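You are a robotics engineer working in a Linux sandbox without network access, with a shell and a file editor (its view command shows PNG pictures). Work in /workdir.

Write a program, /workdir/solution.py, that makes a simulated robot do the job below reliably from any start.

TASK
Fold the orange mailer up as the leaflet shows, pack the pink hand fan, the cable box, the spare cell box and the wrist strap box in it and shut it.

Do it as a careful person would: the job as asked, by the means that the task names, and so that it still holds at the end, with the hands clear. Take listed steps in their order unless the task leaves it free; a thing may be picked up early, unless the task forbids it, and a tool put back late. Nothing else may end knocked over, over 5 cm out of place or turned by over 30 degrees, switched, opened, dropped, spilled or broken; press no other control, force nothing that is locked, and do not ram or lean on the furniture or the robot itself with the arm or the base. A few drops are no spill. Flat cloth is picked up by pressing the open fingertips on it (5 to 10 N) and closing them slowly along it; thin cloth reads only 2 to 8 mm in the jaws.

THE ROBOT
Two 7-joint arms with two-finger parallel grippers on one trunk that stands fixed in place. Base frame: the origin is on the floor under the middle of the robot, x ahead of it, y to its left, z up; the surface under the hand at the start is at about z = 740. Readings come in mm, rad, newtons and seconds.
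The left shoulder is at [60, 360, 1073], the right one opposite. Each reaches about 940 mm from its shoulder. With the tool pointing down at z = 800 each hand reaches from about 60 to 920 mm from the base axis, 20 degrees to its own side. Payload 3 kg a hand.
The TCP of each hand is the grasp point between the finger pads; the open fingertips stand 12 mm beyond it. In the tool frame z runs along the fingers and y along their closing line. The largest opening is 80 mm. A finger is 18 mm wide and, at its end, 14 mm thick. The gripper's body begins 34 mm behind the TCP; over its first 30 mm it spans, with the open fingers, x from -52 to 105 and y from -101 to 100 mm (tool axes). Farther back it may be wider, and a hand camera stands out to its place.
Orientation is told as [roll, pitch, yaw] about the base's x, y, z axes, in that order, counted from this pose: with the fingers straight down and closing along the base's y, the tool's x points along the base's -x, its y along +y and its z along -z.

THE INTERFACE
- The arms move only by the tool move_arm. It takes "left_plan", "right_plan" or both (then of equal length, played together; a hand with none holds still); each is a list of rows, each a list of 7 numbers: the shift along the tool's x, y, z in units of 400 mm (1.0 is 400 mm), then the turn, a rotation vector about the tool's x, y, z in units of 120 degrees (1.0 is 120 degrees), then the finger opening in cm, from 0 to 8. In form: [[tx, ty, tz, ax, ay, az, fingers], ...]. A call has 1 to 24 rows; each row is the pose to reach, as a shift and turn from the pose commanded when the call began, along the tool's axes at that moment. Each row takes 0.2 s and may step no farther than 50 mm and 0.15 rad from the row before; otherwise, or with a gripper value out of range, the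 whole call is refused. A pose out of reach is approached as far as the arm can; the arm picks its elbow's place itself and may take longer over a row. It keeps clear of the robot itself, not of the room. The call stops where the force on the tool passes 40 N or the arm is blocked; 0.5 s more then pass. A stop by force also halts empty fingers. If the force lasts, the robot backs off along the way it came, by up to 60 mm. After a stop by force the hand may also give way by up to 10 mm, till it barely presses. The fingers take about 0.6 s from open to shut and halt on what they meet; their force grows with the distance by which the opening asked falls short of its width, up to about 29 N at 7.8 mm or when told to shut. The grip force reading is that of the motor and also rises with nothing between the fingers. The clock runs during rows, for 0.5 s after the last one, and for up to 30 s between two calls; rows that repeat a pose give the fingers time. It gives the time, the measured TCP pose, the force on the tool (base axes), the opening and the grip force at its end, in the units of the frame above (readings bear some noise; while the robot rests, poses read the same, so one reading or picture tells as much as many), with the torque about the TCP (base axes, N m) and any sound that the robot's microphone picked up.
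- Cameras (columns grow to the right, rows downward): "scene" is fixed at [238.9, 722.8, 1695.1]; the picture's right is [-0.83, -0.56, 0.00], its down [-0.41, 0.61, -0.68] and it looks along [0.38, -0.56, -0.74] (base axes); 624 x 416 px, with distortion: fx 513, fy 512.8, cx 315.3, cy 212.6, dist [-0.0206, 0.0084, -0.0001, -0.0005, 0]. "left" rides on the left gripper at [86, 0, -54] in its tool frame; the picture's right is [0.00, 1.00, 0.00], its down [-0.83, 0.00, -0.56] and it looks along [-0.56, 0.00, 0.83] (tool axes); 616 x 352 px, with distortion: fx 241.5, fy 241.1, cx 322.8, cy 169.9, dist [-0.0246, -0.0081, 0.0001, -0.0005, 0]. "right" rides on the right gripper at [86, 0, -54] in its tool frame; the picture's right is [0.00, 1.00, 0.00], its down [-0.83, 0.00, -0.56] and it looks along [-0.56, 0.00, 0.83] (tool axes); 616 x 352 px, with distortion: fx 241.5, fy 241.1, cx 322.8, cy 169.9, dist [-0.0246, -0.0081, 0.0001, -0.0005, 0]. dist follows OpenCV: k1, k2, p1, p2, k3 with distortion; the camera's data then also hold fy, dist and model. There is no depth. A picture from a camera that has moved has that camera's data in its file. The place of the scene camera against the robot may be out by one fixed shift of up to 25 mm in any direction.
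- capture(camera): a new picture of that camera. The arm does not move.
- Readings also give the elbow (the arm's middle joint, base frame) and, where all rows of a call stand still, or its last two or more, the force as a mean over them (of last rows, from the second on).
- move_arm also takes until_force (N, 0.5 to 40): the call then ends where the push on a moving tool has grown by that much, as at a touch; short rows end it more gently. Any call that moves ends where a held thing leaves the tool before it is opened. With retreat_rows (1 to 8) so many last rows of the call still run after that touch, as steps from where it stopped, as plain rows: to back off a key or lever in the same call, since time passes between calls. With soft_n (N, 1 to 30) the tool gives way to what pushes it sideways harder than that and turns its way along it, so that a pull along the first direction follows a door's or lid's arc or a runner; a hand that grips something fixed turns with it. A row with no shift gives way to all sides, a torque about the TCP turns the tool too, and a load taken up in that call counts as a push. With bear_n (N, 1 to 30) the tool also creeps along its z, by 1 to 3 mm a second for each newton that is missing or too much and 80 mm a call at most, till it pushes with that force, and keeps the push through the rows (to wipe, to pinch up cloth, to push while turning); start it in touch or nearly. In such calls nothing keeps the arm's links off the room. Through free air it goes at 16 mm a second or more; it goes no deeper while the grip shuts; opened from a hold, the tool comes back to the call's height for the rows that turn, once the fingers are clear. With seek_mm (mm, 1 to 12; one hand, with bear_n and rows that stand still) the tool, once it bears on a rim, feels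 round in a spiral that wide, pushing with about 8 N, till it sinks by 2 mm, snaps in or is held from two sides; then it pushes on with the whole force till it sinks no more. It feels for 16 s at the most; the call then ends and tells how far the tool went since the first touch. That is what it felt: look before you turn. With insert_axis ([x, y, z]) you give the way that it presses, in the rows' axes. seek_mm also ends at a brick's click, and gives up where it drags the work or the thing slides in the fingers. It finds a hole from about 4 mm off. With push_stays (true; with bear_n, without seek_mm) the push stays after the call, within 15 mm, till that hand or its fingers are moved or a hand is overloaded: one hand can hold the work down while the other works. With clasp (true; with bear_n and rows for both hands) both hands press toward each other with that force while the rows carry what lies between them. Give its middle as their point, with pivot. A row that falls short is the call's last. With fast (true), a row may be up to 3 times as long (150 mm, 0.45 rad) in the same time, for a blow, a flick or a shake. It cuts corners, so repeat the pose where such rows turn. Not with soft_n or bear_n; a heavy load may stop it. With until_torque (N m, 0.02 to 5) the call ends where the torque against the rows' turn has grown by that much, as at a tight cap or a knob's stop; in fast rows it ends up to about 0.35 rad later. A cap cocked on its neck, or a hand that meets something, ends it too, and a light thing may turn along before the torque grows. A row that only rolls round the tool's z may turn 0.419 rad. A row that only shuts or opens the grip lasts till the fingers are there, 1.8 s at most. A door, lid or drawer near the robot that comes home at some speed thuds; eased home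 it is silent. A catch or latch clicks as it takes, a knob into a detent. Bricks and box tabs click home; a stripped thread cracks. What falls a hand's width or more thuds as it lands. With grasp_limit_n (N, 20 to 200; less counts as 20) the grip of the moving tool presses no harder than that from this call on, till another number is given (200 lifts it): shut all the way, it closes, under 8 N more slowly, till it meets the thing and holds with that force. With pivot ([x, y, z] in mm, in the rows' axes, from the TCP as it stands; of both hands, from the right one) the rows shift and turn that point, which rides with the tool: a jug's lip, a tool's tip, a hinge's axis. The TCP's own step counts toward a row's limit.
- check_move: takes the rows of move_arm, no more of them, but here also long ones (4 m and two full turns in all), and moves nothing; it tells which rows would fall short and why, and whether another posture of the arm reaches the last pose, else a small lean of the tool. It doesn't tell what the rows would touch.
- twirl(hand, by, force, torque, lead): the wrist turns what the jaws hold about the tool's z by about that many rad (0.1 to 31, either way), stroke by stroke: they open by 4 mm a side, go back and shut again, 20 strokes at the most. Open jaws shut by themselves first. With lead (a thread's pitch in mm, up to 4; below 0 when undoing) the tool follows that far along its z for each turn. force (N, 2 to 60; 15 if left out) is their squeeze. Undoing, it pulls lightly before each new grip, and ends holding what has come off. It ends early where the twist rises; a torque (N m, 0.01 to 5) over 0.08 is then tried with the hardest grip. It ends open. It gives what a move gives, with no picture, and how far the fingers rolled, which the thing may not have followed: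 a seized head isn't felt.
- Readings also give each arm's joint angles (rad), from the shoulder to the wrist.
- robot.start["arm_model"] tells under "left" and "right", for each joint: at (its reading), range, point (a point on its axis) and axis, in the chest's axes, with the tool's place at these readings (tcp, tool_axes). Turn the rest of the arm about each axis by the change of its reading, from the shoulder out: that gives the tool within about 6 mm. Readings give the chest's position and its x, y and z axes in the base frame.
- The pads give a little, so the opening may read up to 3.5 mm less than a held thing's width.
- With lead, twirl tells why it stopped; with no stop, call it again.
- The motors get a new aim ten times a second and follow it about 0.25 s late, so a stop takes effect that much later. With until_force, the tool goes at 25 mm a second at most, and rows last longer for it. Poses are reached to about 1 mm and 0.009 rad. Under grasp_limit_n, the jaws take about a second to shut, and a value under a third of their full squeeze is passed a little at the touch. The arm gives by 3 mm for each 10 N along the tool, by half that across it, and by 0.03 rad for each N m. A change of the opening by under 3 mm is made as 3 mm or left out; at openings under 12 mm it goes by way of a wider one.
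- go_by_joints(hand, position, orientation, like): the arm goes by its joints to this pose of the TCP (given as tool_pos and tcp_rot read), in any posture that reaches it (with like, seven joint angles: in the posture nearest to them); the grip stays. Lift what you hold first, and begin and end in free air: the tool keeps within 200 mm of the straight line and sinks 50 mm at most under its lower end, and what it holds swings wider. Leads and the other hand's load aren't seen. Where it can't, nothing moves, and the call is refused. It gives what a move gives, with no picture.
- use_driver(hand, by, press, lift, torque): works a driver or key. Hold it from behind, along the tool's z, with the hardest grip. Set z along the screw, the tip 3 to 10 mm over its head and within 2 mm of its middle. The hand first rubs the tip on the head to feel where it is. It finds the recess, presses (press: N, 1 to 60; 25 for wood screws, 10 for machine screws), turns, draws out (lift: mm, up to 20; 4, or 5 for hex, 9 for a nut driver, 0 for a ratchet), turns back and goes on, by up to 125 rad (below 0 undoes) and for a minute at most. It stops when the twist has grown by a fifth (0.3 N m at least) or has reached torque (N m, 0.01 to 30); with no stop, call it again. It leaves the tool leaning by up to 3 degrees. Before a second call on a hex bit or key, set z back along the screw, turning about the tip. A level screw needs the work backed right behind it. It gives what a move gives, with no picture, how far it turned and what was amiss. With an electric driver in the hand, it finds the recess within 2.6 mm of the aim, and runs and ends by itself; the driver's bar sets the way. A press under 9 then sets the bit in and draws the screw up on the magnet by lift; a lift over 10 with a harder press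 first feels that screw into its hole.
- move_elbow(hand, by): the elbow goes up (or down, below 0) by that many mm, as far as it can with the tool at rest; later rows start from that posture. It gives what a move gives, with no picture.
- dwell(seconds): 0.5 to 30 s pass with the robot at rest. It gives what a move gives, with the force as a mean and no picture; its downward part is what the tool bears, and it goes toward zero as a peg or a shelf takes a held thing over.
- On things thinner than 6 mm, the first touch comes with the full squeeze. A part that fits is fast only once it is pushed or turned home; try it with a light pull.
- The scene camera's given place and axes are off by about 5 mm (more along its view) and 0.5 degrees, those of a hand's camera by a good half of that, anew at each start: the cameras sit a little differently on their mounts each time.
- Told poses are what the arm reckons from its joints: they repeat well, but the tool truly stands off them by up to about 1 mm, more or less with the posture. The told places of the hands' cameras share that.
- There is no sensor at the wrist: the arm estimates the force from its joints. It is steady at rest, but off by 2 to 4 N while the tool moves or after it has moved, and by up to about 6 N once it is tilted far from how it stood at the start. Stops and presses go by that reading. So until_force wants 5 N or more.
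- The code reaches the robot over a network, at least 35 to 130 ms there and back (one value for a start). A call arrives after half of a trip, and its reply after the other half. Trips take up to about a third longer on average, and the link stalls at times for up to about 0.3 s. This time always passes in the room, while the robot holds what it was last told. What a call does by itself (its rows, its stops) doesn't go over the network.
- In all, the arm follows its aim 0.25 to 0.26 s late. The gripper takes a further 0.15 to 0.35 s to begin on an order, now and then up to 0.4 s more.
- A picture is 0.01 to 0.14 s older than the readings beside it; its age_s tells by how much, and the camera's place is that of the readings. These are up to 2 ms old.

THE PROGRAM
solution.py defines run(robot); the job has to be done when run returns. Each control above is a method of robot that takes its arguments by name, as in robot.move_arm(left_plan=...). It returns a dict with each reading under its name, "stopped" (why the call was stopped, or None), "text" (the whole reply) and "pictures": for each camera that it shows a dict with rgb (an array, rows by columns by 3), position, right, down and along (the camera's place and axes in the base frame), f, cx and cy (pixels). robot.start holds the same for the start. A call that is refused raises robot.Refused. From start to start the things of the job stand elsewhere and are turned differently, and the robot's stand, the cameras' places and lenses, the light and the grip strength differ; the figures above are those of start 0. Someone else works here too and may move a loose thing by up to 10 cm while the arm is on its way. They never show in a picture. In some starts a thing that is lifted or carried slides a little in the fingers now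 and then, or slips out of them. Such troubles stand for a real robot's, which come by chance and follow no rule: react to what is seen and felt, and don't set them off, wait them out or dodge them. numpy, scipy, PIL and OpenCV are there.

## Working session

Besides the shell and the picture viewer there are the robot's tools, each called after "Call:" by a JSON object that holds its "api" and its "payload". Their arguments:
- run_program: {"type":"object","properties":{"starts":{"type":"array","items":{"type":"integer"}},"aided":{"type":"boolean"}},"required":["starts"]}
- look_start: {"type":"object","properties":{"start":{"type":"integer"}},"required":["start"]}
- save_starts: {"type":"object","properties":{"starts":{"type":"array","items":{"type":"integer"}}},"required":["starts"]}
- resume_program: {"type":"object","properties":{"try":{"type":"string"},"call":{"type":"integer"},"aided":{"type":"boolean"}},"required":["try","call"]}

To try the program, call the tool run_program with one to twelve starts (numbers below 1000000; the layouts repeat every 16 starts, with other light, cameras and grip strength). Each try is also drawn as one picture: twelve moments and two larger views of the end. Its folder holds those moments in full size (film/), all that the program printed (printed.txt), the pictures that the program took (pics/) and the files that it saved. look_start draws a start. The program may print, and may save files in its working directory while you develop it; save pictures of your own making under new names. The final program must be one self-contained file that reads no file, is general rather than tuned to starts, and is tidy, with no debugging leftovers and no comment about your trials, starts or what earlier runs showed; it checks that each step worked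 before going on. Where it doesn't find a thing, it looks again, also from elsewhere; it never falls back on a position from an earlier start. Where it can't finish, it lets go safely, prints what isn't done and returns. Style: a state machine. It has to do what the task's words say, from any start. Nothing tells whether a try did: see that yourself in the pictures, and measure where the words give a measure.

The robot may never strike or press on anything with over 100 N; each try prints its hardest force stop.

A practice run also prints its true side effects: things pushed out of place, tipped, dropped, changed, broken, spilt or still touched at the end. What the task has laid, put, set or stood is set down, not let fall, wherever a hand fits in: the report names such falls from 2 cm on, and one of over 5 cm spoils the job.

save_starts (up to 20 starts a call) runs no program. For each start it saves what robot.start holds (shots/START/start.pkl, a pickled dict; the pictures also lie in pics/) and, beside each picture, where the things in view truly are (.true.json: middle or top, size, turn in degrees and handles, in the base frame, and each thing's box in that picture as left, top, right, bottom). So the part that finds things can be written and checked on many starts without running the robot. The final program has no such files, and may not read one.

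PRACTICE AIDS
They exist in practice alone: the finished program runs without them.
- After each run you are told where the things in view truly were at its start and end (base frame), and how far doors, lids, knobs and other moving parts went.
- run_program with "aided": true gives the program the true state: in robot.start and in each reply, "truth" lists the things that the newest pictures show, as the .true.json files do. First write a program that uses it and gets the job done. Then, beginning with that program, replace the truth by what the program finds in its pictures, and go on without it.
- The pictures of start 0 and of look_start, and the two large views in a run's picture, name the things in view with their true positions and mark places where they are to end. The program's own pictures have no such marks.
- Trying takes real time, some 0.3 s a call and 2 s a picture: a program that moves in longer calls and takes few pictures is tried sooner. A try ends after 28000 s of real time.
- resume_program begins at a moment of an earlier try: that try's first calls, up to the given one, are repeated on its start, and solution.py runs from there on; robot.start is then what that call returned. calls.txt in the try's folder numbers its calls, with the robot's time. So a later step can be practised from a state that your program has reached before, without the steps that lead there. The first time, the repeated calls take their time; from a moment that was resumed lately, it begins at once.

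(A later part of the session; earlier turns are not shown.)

View /workdir/v/scenes0.png

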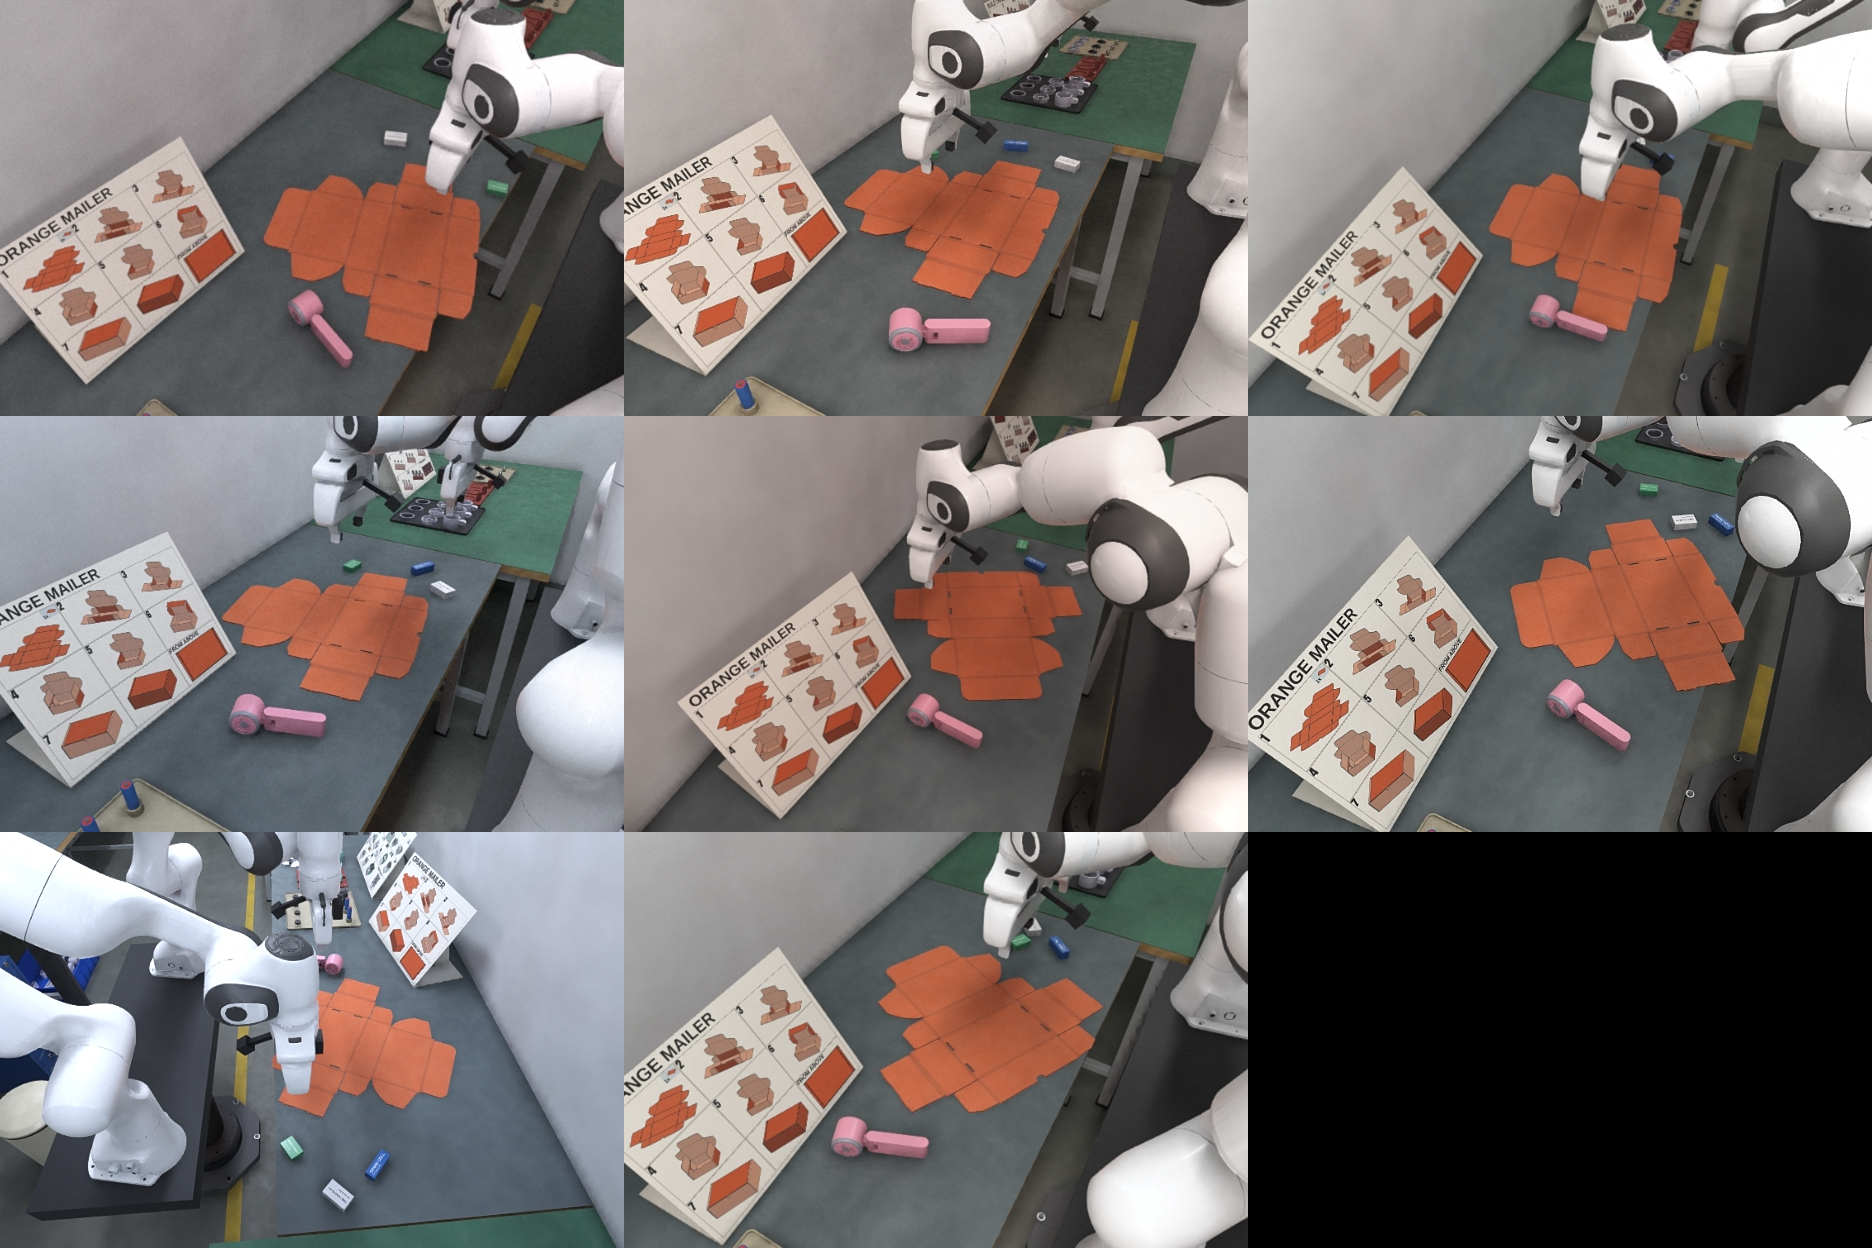

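View /workdir/v/leaf.png

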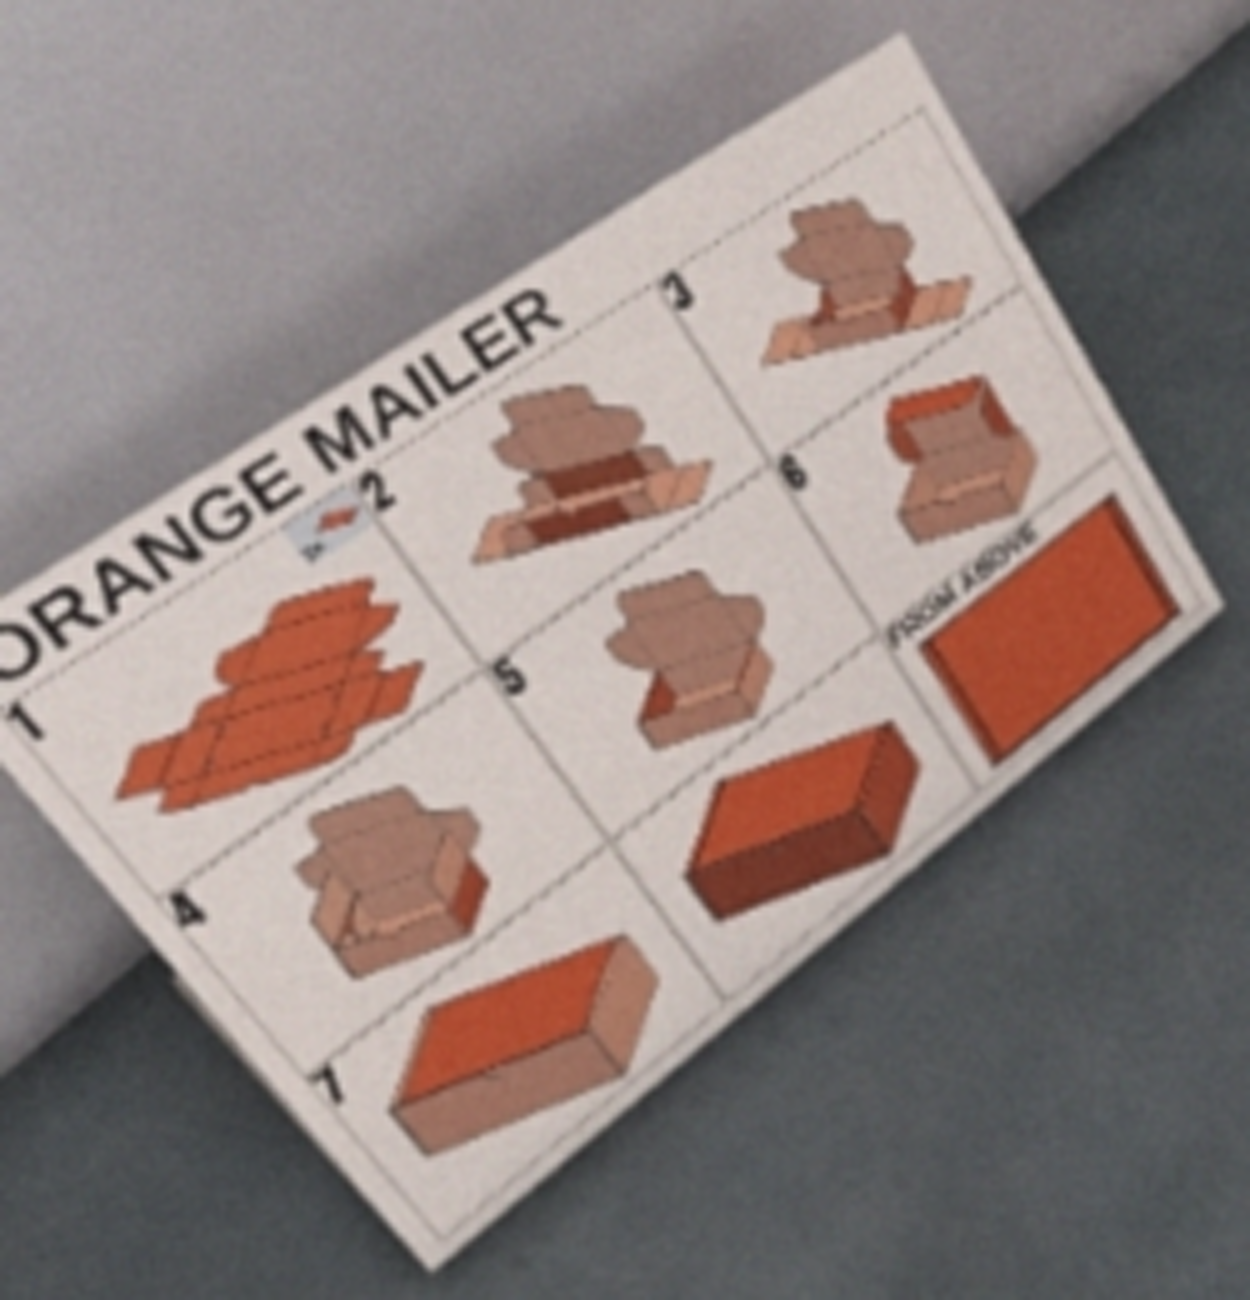

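View /workdir/v/scenes1.png

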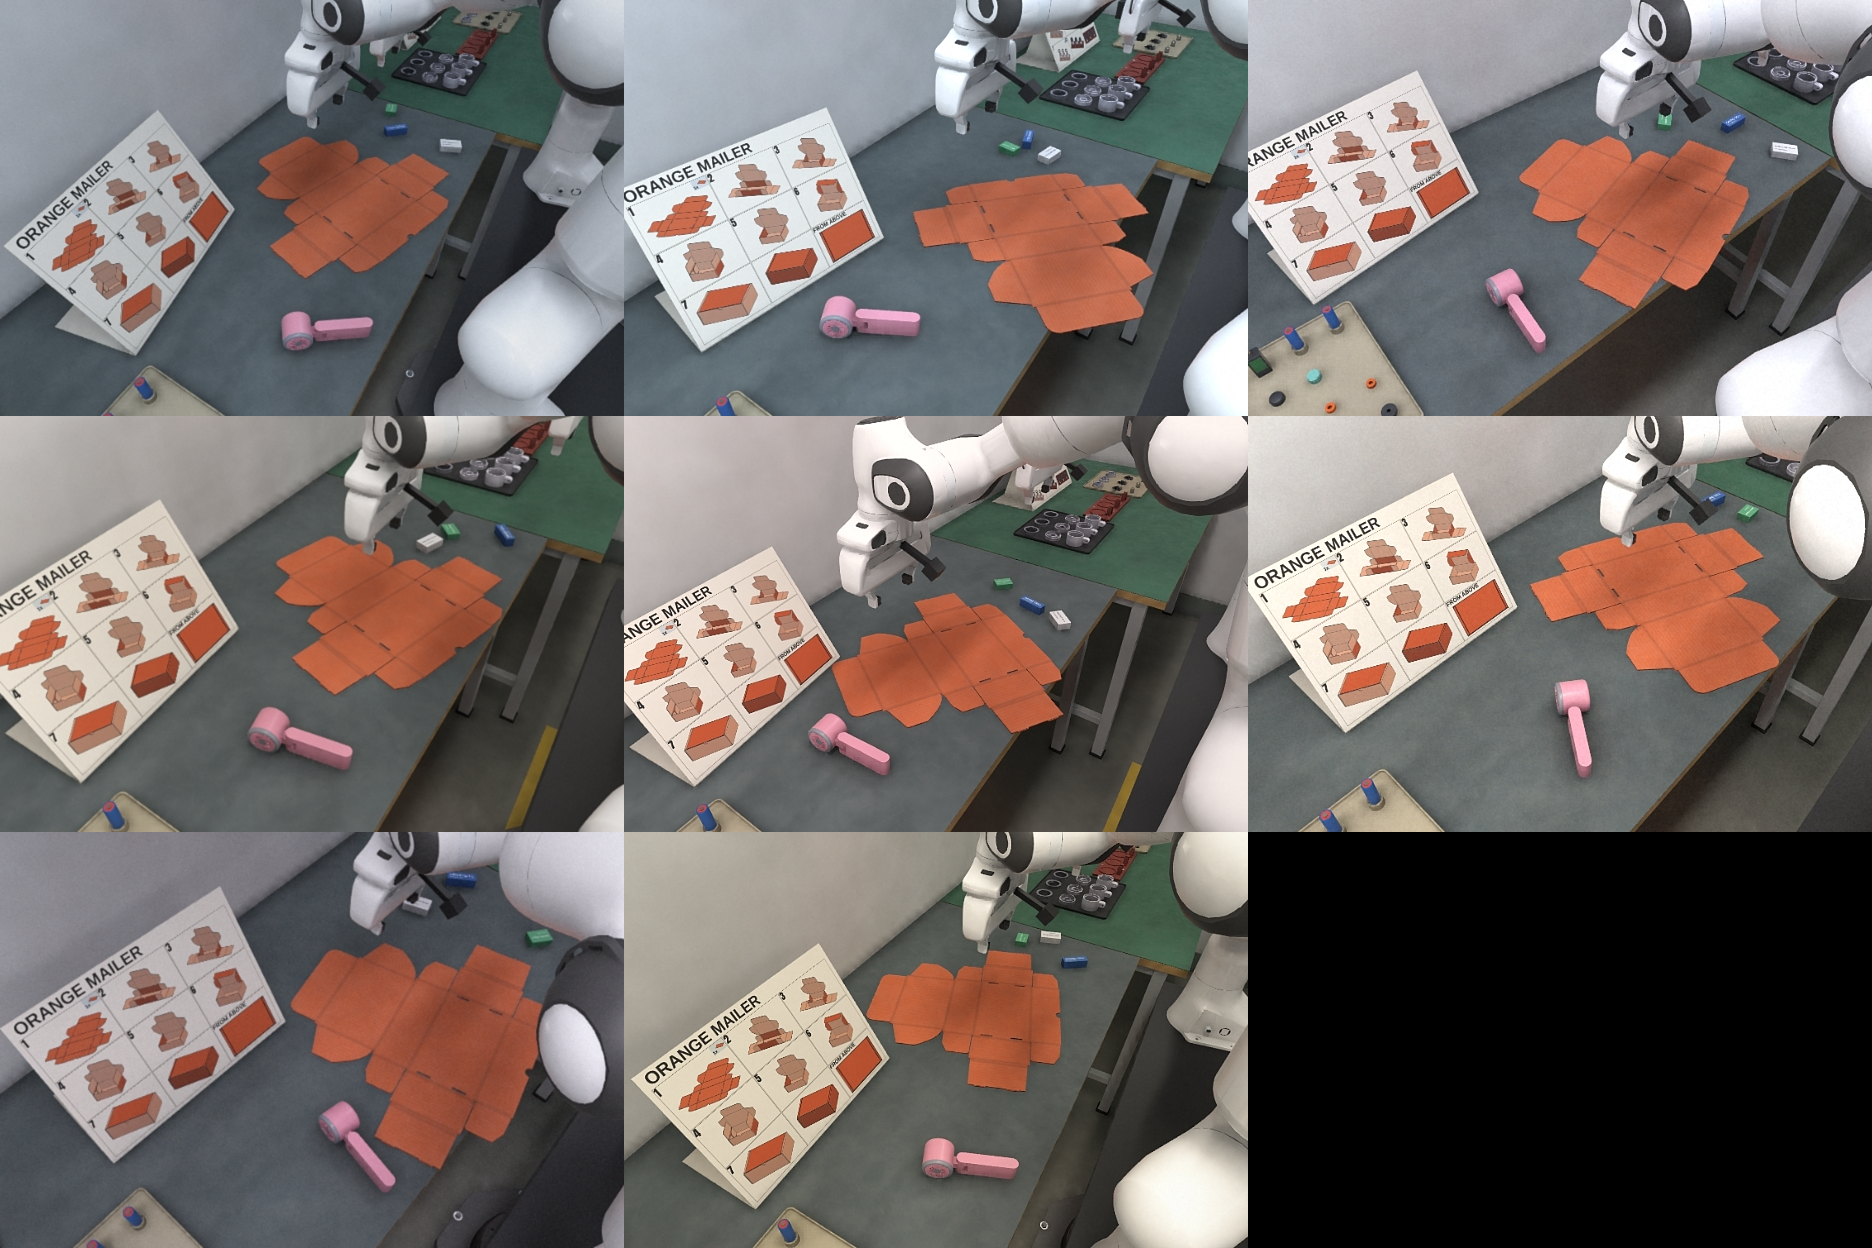

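```bash
cd /workdir && python3 -c "
import pickle
for i in range(16):
    d=pickle.load(open(f'shots/{i}/start.pkl','rb'))
    print(i,d['left_tool_pos'],d['right_tool_pos'],d['chest position'],d['chest axes'][0],d['pictures']['scene']['position'],d['pictures']['scene']['f'],d['pictures']['left']['f'],d['pictures']['left']['rgb'].shape,d['pictures']['scene']['rgb'].shape)
"; pip list 2>/dev/null; which gcc g++ cc
```

```text
0 [406.8, 54.1, 1072.3] [552.9, -346.5, 1073.2] [-0.0, -0.1, 1073.0] [1.0, 0.0004, 0.0] [ 238.9  722.8 1695.1] 513.0 241.5 (352, 616, 3) (416, 624, 3)
1 [582.8, 154.1, 976.3] [537.0, -367.3, 1049.0] [-0.1, -0.2, 1073.1] [1.0, 0.0004, 0.0] [ 199.3  858.3 1416.2] 480.7 241.5 (352, 616, 3) (416, 624, 3)
2 [541.1, 129.9, 1064.1] [453.3, -314.8, 1003.1] [-0.0, 0.0, 1073.0] [1.0, 0.0004, 0.0] [ 382.1  703.2 1633.9] 421.6 241.5 (352, 616, 3) (416, 624, 3)
3 [528.6, 34.3, 1031.7] [416.9, -358.6, 981.1] [-0.1, 0.1, 1073.0] [1.0, 0.0004, 0.0] [ 155.4  815.9 1385.1] 459.9 241.5 (352, 616, 3) (416, 624, 3)
4 [630.7, 20.6, 991.4] [375.3, -427.5, 1017.6] [-0.0, 0.0, 1073.0] [1.0, 0.0004, 0.0] [ 322.   736.8 1608.6] 434.5 241.5 (352, 616, 3) (416, 624, 3)
5 [652.0, -13.9, 1028.5] [382.4, -384.1, 1001.5] [-0.2, 0.0, 1073.0] [1.0, 0.0004, 0.0] [ 325.8  720.9 1597.9] 497.7 241.5 (352, 616, 3) (416, 624, 3)
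6 [485.5, -7.9, 1081.0] [411.4, -323.3, 992.7] [-0.0, 0.0, 1073.0] [1.0, 0.0004, 0.0] [ 412.5 -780.6 1610.7] 372.8 241.5 (352, 616, 3) (416, 624, 3)
7 [408.5, 40.0, 1062.2] [429.3, -339.6, 978.3] [0.0, 0.1, 1072.9] [1.0, 0.0004, 0.0] [ 191.6  712.8 1562.7] 500.2 241.5 (352, 616, 3) (416, 624, 3)
8 [502.7, 118.6, 1078.8] [576.3, -363.4, 980.4] [-0.2, -0.1, 1073.0] [1.0, 0.0004, 0.0] [ 160.2  737.8 1515.7] 424.8 241.5 (352, 616, 3) (416, 624, 3)
9 [564.3, 101.5, 1071.0] [450.6, -407.1, 1079.3] [-0.1, -0.0, 1072.9] [1.0, 0.0004, 0.0] [ 175.   799.5 1478.7] 511.7 241.5 (352, 616, 3) (416, 624, 3)
10 [505.3, 175.5, 1075.7] [540.7, -266.9, 1025.8] [0.0, -0.2, 1073.0] [1.0, 0.0004, 0.0] [  45.   748.9 1604.6] 528.6 241.5 (352, 616, 3) (416, 624, 3)
11 [540.4, 28.8, 1007.7] [364.1, -392.2, 1065.3] [0.1, -0.0, 1073.0] [1.0, 0.0004, 0.0] [ 221.7  715.6 1479.4] 510.5 241.5 (352, 616, 3) (416, 624, 3)
12 [637.4, 271.8, 1035.3] [590.4, -235.2, 1069.3] [0.1, -0.2, 1073.0] [1.0, 0.0004, 0.0] [ 164.8  821.1 1476.3] 466.5 241.5 (352, 616, 3) (416, 624, 3)
13 [579.3, 41.4, 1031.9] [416.9, -450.3, 995.5] [-0.0, 0.1, 1073.0] [1.0, 0.0004, 0.0] [ 171.5  672.2 1562.4] 553.8 241.5 (352, 616, 3) (416, 624, 3)
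14 [578.3, 38.2, 1042.5] [417.4, -313.4, 1006.2] [0.1, 0.0, 1072.9] [1.0, 0.0004, 0.0] [ 239.6  627.1 1678.2] 553.8 241.5 (352, 616, 3) (416, 624, 3)
15 [485.1, 15.0, 1056.9] [448.8, -432.4, 1037.8] [-0.1, 0.0, 1072.9] [1.0, 0.0004, 0.0] [ 200.6  710.9 1512.6] 454.6 241.5 (352, 616, 3) (416, 624, 3)which: no gcc in (/usr/local/sbin:/usr/local/bin:/usr/sbin:/usr/bin:/sbin:/bin)
which: no g++ in (/usr/local/sbin:/usr/local/bin:/usr/sbin:/usr/bin:/sbin:/bin)
which: no cc in (/usr/local/sbin:/usr/local/bin:/usr/sbin:/usr/bin:/sbin:/bin)
```

```bash
cd /workdir && mkdir -p dev && cat > dev/util.py <<'EOF'
import json,pickle,numpy as np,cv2
def truth(i):
    T={}
    for c in ['scene','left','right']:
        for t in json.load(open(f'/workdir/shots/{i}/pics/000_{c}.true.json'))['things']: T[t['name']]=t
    return T
def start(i): return pickle.load(open(f'/workdir/shots/{i}/start.pkl','rb'))
def project(p,P):
    P=np.asarray(P,float)-np.asarray(p['position'])
    z=P@np.asarray(p['along']); x=P@np.asarray(p['right'])/z; y=P@np.asarray(p['down'])/z
    k1,k2,p1,p2,k3=p['dist']; r2=x*x+y*y
    bad=(z<=1)|(r2>3.2)
    s=1+k1*r2+k2*r2*r2+k3*r2**3
    xd=x*s+2*p1*x*y+p2*(r2+2*x*x); yd=y*s+p1*(r2+2*y*y)+2*p2*x*y
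    u=p['f']*xd+p['cx']; v=p['fy']*yd+p['cy']
    return np.stack([np.where(bad,-1e4,u),np.where(bad,-1e4,v)],-1)
def ortho(p,org,ex,ey,xr,yr,res=1.0):
    xs=np.arange(xr[0],xr[1],res); ys=np.arange(yr[1],yr[0],-res)
    X,Y=np.meshgrid(xs,ys)
    P=np.asarray(org)+X[...,None]*np.asarray(ex)+Y[...,None]*np.asarray(ey)
    uv=project(p,P).astype(np.float32)
    return cv2.remap(np.ascontiguousarray(p['rgb'][...,::-1]),uv[...,0],uv[...,1],cv2.INTER_CUBIC)
def loadpic(path):
    p=json.load(open(path.replace('.png','.json'))); p['rgb']=cv2.imread(path)[...,::-1].copy(); 
    for k in ('position','right','down','along','dist'): p[k]=np.array(p[k],float)
    return p
EOF
cd dev && python3 -c "
from util import *
import collections
A=collections.defaultdict(list)
for i in range(16):
    T=truth(i); m=T['orange mailer']; c=np.array(m['centre'])
    d=np.array(T['orange mailer right inner wall']['pivot'])-np.array(T['orange mailer left inner wall']['pivot']) if 'orange mailer right inner wall' in T and 'orange mailer left inner wall' in T else None
    a=np.radians(m['yaw']) if d is None else np.arctan2(d[1],d[0])
    R=np.array([[np.cos(a),np.sin(a),0],[-np.sin(a),np.cos(a),0],[0,0,1]])
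    for n,t in T.items():
        if 'pivot' in t:
            A[n].append(np.r_[R@(np.array(t['centre'])-c),R@(np.array(t['pivot'])-c),R@t['axis'],R@(np.array(t.get('handles',[c])[0])-c),t['now'],t['shut_open']])
        if 'inside' in n: A[n].append(R@(np.array(t['top'])-c))
np.set_printoptions(precision=1,suppress=True,linewidth=200)
for n in sorted(A): print(n,len(A[n]),np.mean(A[n],0))
ims=[]
for i in range(16):
    s=start(i)
    o=ortho(s['pictures']['scene'],[0,0,741],[0,-1,0],[1,0,0],(-800,800),(100,1200),3.4)
    for x in range(200,1200,200): cv2.line(o,(0,int((1200-x)/3.4)),(2000,int((1200-x)/3.4)),(255,255,0),1)
    for y in range(-600,800,200): cv2.line(o,(int((800-y)/3.4),0),(int((800-y)/3.4),999),(255,255,0),1)
    cv2.putText(o,str(i),(5,20),0,0.7,(0,255,255),2)
    ims.append(o)
cv2.imwrite('../v/o.png',np.vstack([np.hstack(ims[r*4:r*4+4]) for r in range(4)]))
"

```

```text
orange mailer back wall 14 [ -0.  106.6   0.   -0.1  69.1   0.    1.   -0.    0.    0.    0.    0.    0.   90.    0. ]
orange mailer front wall 7 [  -0.1 -106.2    0.    -0.   -68.7    0.    -1.     0.     0.     0.     0.     0.     0.    90.     0. ]
orange mailer inside 16 [0.1 4.  2. ]
orange mailer left back ear 11 [-141.4  105.1    0.  -110.   107.1    0.     0.     1.     0.  -166.9  101.1    0.     0.    90.     0. ]
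orange mailer left front ear 12 [-141.3 -105.     0.  -109.9 -107.2    0.     0.     1.     0.  -167.  -101.1    0.     0.    90.     0. ]
orange mailer left inner wall 11 [-232.2    0.1    0.  -194.9   -0.1    0.     0.     1.     0.  -261.3    0.1    0.     0.    90.     0. ]
orange mailer left lid wing 5 [-130.9  212.5    0.  -102.5  209.9    0.     0.     1.     0.  -160.5  226.2    0.     0.    90.     0. ]
orange mailer left outer wall 12 [-150.9    0.2    0.  -113.1   -0.     0.     0.     1.     0.     0.     0.     0.     0.    90.     0. ]
orange mailer left wall top 13 [-191.8   -0.1    0.  -188.2    0.1    0.     0.     1.     0.     0.     0.     0.     0.    90.     0. ]
orange mailer lid 6 [ -0.4 211.3   0.   -0.5 144.    0.    1.    0.    0.    0.    0.    0.    0.   90.    0. ]
orange mailer right back ear 9 [141.2 105.    0.  109.9 107.1   0.   -0.   -1.    0.  167.  101.1   0.    0.   90.    0. ]
orange mailer right front ear 8 [ 141.2 -104.9    0.   110.  -107.1    0.    -0.    -1.     0.   166.7 -101.1    0.     0.    90.     0. ]
orange mailer right inner wall 13 [232.4  -0.1   0.  195.2   0.1   0.   -0.   -1.    0.  261.3  -0.1   0.    0.   90.    0. ]
orange mailer right lid wing 8 [130.5 212.4   0.  102.2 209.8   0.    0.   -1.    0.  160.2 226.2   0.    0.   90.    0. ]
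orange mailer right outer wall 13 [151.   -0.1   0.  113.4   0.    0.   -0.   -1.    0.    0.    0.    0.    0.   90.    0. ]
orange mailer right wall top 14 [191.8   0.1   0.  188.6   0.    0.   -0.   -1.    0.    0.    0.    0.    0.   90.    0. ]
orange mailer tuck flap 4 [ -0.9 312.6   0.   -1.  278.7   0.    1.    0.    0.   -1.3 338.8   0.    0.   90.    0. ]
```

View /workdir/v/o.png

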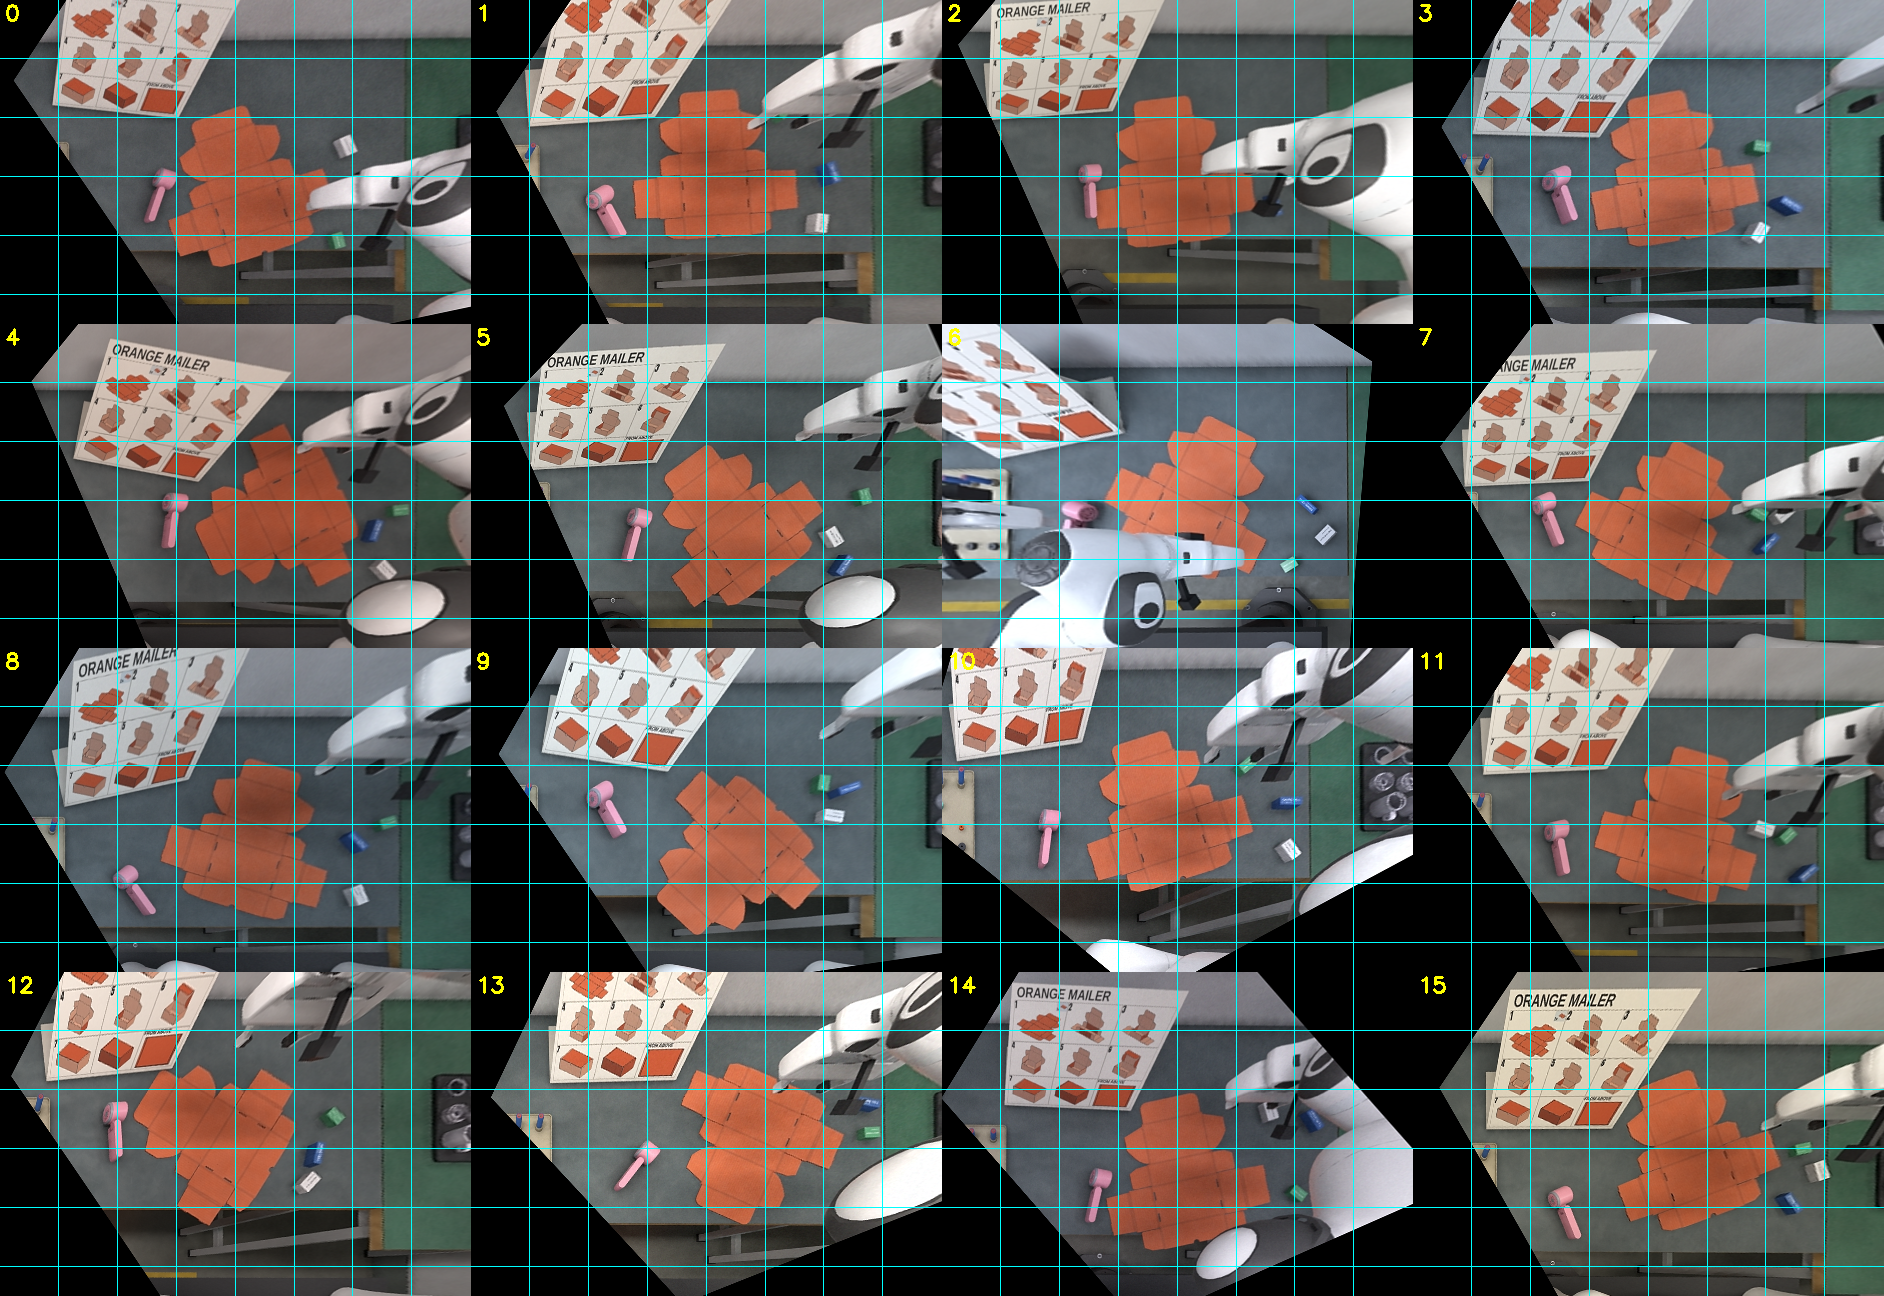

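```bash
cd /workdir
cat > dev/lib0.py <<'EOF'
import numpy as np
from scipy.spatial.transform import Rotation as Rot
R0=np.diag([-1.,1.,-1.])
def rpy(r,p,y): return Rot.from_euler('xyz',[r,p,y],degrees=True).as_matrix()@R0
def frame(z,y):
    z=np.array(z,float); z/=np.linalg.norm(z); y=np.array(y,float); y-=z*(y@z); y/=np.linalg.norm(y)
    return np.column_stack([np.cross(y,z),y,z])
class Bot:
    def __init__(s,robot):
        s.r=robot; s.last=robot.start; s.cmd={}; s.T={}
        for h in('left','right'): s.sync(h); 
        s.g={h:round(min(80,s.last[h+'_grip_width'])) for h in s.cmd}
        s.note(s.last)
    def note(s,r):
        for t in r.get('truth',[]) if not isinstance(r.get('truth'),dict) else r['truth']['things']: s.T[t['name']]=t
    def pose(s,h): return np.array(s.last[h+'_tool_pos']),Rot.from_euler('xyz',s.last[h+'_tcp_rot']).as_matrix()@R0
    def sync(s,h): s.cmd[h]=s.pose(h)
    def go(s,left=None,right=None,step=45,turn=0.14,**kw):
        W={h:(w if isinstance(w,list) else [w]) for h,w in(('left',left),('right',right)) if w is not None}
        n=max(len(w) for w in W.values())
        rows={h:[] for h in W}; cur={h:(*s.cmd[h],s.g[h]) for h in W}
        for i in range(n):
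            nx={}
            for h in W:
                w=W[h][min(i,len(W[h])-1)]; w=tuple(w)+(None,)*(3-len(w))
                nx[h]=tuple(c if v is None else (np.array(v,float) if j<2 else v) for j,(v,c) in enumerate(zip(w,cur[h])))
            k=1
            for h in W:
                k=max(k,int(np.ceil(np.linalg.norm(nx[h][0]-cur[h][0])/step)),int(np.ceil(Rot.from_matrix(cur[h][1].T@nx[h][1]).magnitude()/turn)))
            for h in W:
                rv=Rot.from_matrix(cur[h][1].T@nx[h][1]).as_rotvec()
                for j in range(1,k+1):
                    rows[h].append((cur[h][0]+(nx[h][0]-cur[h][0])*j/k,cur[h][1]@Rot.from_rotvec(rv*j/k).as_matrix(),nx[h][2]))
            cur=nx
        N=len(next(iter(rows.values())))
        for a in range(0,N,24):
            args={}
            for h in W:
                p,R=s.cmd[h]
                args[h+'_plan']=[[*map(float,R.T@(q-p)/400),*map(float,Rot.from_matrix(R.T@Q).as_rotvec()/np.radians(120)),g/10] for q,Q,g in rows[h][a:a+24]]
            r=s.r.move_arm(**args,**kw); s.last=r; s.note(r)
            for h in W:
                q,Q,g=rows[h][min(a+23,N-1)]; s.cmd[h]=(q,Q); s.g[h]=g
            if r['stopped']:
                print('STOPPED',r['stopped'])
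                for h in W: s.sync(h)
                break
        return r
    def cap(s,c):
        r=s.r.capture(camera=c); s.note(r); return r['pictures'][c]
EOF
cat > solution.py <<'EOF'
import sys,os,time
print(os.getcwd(), os.listdir('.'), __file__)
sys.path.insert(0,'/workdir/dev')
from lib0 import *
def run(robot):
    b=Bot(robot)
    print(robot.start.keys(), type(robot.start.get('truth')))
    t=time.time()
    r=b.go(left=([680,380,900],rpy(0,-30,0)))
    print(time.time()-t,r['text'],r.keys(),r['pictures'].keys(),r.get('truth'))
    b.cap('left')
    print(time.time()-t)
    b.go(left=([500,200,1000],rpy(0,0,0)))
    for p in ([400,120,900],[430,-30,900],[600,50,900],[720,60,900]):
        r=b.go(left=(p,rpy(0,25,18)))
        print(p,r['left_tool_pos'],r['left_joint angles'])
        b.cap('left')
    # look at the other gripper
    r=b.go(left=([500,150,1000],frame([0,-0.83,-0.56],[1,0,0])),right=([500,-50,1000],rpy(0,0,0),0))
    print(r['text'])
    b.cap('left'); b.cap('scene')
    r=b.go(right=([500,-50,1000],rpy(0,0,90),0))
    print(r['text'])
    b.cap('left'); b.cap('scene')
    r=b.go(right=([500,-50,1000],rpy(0,0,90),80))
    b.cap('left')
    print(time.time()-t)
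EOF
```

```text
(no output)
```

Call:
{"api": "run_program", "payload": {"starts": [0], "aided": true}}

```text
start 0: the program ran to its end; ended at 21 s after 19 calls; force stops 0; side effects: none; picture: runs/002_start0/film.png
truly, at the start (base frame, mm): orange mailer middle [472.0, -23.0, 741.0], turned -72.0 degrees; pink hand fan middle [521.0, 294.0, 765.0], turned -18.0 degrees; orange mailer inside top [476.0, -22.0, 743.0], turned -72.0 degrees; cable box middle [686.0, -324.0, 750.0], turned 23.0 degrees; spare cell box middle [523.0, -380.0, 752.0], turned 20.0 degrees; wrist strap box middle [377.0, -296.0, 749.0], turned 16.0 degrees; orange mailer left outer wall middle [425.0, 120.0, 741.0], turned to 0.0 degrees (shut 90.0, open 0.0); orange mailer left front ear middle [328.0, 77.0, 741.0], turned to -0.0 degrees (shut 90.0, open 0.0); orange mailer right inner wall middle [546.0, -244.0, 741.0], turned to 0.0 degrees (shut 90.0, open 0.0); orange mailer left wall top middle [412.0, 159.0, 741.0], turned to 0.0 degrees (shut 90.0, open 0.0); orange mailer front wall middle [371.0, -57.0, 741.0], turned to 0.0 degrees (shut 90.0, open 0.0); orange mailer left inner wall middle [399.0, 197.0, 741.0], turned to 0.0 degrees (shut 90.0, open 0.0); orange mailer right wall top middle [533.0, -205.0, 741.0], turned to 0.0 degrees (shut 90.0, open 0.0); orange mailer left back ear middle [527.0, 144.0, 741.0], turned to 0.0 degrees (shut 90.0, open 0.0); orange mailer back wall middle [574.0, 10.0, 741.0], turned to -0.0 degrees (shut 90.0, open 0.0); orange mailer right outer wall middle [520.0, -167.0, 741.0], turned to -0.0 degrees (shut 90.0, open 0.0)
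truly, at the end (base frame, mm): orange mailer middle [472.0, -23.0, 741.0], turned -72.0 degrees; pink hand fan middle [521.0, 294.0, 765.0], turned -18.0 degrees; orange mailer inside top [476.0, -22.0, 743.0], turned -72.0 degrees; cable box middle [686.0, -324.0, 750.0], turned 23.0 degrees; spare cell box middle [523.0, -380.0, 752.0], turned 20.0 degrees; wrist strap box middle [377.0, -296.0, 749.0], turned 16.0 degrees; orange mailer left back ear middle [527.0, 144.0, 741.0], turned to 0.0 degrees (shut 90.0, open 0.0); orange mailer left outer wall middle [425.0, 120.0, 741.0], turned to 0.0 degrees (shut 90.0, open 0.0); orange mailer left wall top middle [412.0, 159.0, 741.0], turned to 0.0 degrees (shut 90.0, open 0.0); orange mailer back wall middle [574.0, 10.0, 741.0], turned to -0.0 degrees (shut 90.0, open 0.0); orange mailer left inner wall middle [399.0, 197.0, 741.0], turned to 0.0 degrees (shut 90.0, open 0.0); orange mailer right outer wall middle [520.0, -167.0, 741.0], turned to -0.0 degrees (shut 90.0, open 0.0); orange mailer front wall middle [371.0, -57.0, 741.0], turned to 0.0 degrees (shut 90.0, open 0.0); orange mailer left lid wing middle [632.0, 168.0, 741.0], turned to 0.0 degrees (shut 90.0, open 0.0); orange mailer right back ear middle [617.0, -124.0, 741.0], turned to 0.0 degrees (shut 90.0, open 0.0); orange mailer right wall top middle [533.0, -205.0, 741.0], turned to 0.0 degrees (shut 90.0, open 0.0)
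truly, parts that move: orange mailer left outer wall turns from 90 (shut) to 0 (open) degrees: 0 at the start, 0 to 0 on the way, 0 at the end; orange mailer left front ear turns from 90 (shut) to 0 (open) degrees: -0 at the start, -0 to -0 on the way, -0 at the end; orange mailer right inner wall turns from 90 (shut) to 0 (open) degrees: 0 at the start, 0 to 0 on the way, 0 at the end; orange mailer left wall top turns from 90 (shut) to 0 (open) degrees: 0 at the start, 0 to 0 on the way, 0 at the end; orange mailer front wall turns from 90 (shut) to 0 (open) degrees: 0 at the start, 0 to 0 on the way, 0 at the end; orange mailer left inner wall turns from 90 (shut) to 0 (open) degrees: 0 at the start, 0 to 0 on the way, 0 at the end; orange mailer right wall top turns from 90 (shut) to 0 (open) degrees: 0 at the start, 0 to 0 on the way, 0 at the end; orange mailer left back ear turns from 90 (shut) to 0 (open) degrees: 0 at the start, 0 to 0 on the way, 0 at the end
'handles': [[794.0, 84.0, 741.0]], 'moves': 'turns', 'axis': [0.32, -0.95, 0.0], 'pivot': [737.0, 65.0, 741.0], 'now': -0.0, 'shut_open': [90.0, 0.0]}, {'name': 'speed knob', 'centre': [592.0, 696.0, 751.0], 'size': [22.0, 22.0, 14.0], 'yaw': -96.0, 'tilt': 0, 'foot_top_z': [744.0, 758.0]}, {'name': 'orange mailer right wall top', 'centre': [533.0, -205.0, 741.0], 'moves': 'turns', 'axis': [-0.95, -0.32, 0.0], 'pivot': [532.0, -202.0, 741.0], 'now': 0.0, 'shut_open': [90.0, 0.0]}]
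1.9507150650024414
[400, 120, 900] [399.4, 119.2, 899.7] [0.389, 0.065, 0.119, 2.456, 0.374, 0.963, 0.552]
[430, -30, 900] [429.6, -30.7, 900.2] [0.511, 0.337, 0.209, 2.08, 0.36, 0.997, 0.796]
[600, 50, 900] [600.3, 49.9, 900.8] [0.356, 0.607, 0.099, 1.62, 0.251, 1.251, 0.644]
[720, 60, 900] [719.2, 59.8, 900.8] [0.316, 1.073, 0.077, 0.794, 0.199, 1.618, 0.656]
clock: 15.6
left_tool_pos: [499.6, 149.8, 999.9]
left_tcp_rot: [0.0, -0.979, -1.571]
left_contact_force: [-0.5, 0.1, -0.8]
left_torque: [-0.13, -0.04, -0.02]
left_grip_width: 80.1
left_grasp_force: 0.1
left_joint angles: [-0.237, -0.073, 0.419, 2.477, 1.285, 1.051, -2.278]
left_elbow: [118.8, 340.0, 1393.9]
right_tool_pos: [499.6, -49.6, 999.7]
right_tcp_rot: [-0.002, 0.002, 0.0]
right_contact_force: [1.8, 0.7, 1.5]
right_torque: [-0.03, 0.04, 0.15]
right_grip_width: 0.0
right_grasp_force: 22.8
right_joint angles: [0.288, 0.059, 0.33, 2.194, -0.024, 0.894, 0.634]
right_elbow: [144.8, -307.0, 1384.1]
left joints allow a turn about the tool's z of: [1.222, -4.189]
right joints allow a turn about the tool's z of: [1.396, -4.189]
chest position: [0.1, -0.1, 1073.0]
chest axes: [[1.0, 0.0001, -0.0001], [-0.0001, 1.0, 0.0], [0.0001, 0.0, 1.0]]
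clock: 18.8
left_tool_pos: [499.8, 149.7, 999.9]
left_tcp_rot: [-0.002, -0.979, -1.569]
left_contact_force: [-0.5, 0.2, -0.9]
left_torque: [-0.13, -0.04, -0.04]
left_grip_width: 80.1
left_grasp_force: 0.1
left_joint angles: [-0.237, -0.072, 0.419, 2.477, 1.285, 1.051, -2.276]
left_elbow: [118.8, 340.0, 1393.9]
right_tool_pos: [499.9, -50.1, 999.8]
right_tcp_rot: [0.002, 0.004, 1.571]
right_contact_force: [-0.2, 0.7, 1.6]
right_torque: [-0.17, -0.05, 0.08]
right_grip_width: 0.0
right_grasp_force: 22.4
right_joint angles: [0.244, 0.059, 0.372, 2.194, -0.031, 0.895, -0.935]
right_elbow: [146.1, -308.2, 1384.0]
right joints allow a turn about the tool's z of: [2.967, -2.618]
chest position: [-0.0, -0.1, 1073.0]
chest axes: [[1.0, 0.0, 0.0], [0.0, 1.0, 0.0], [0.0, 0.0, 1.0]]
14.739793300628662
```

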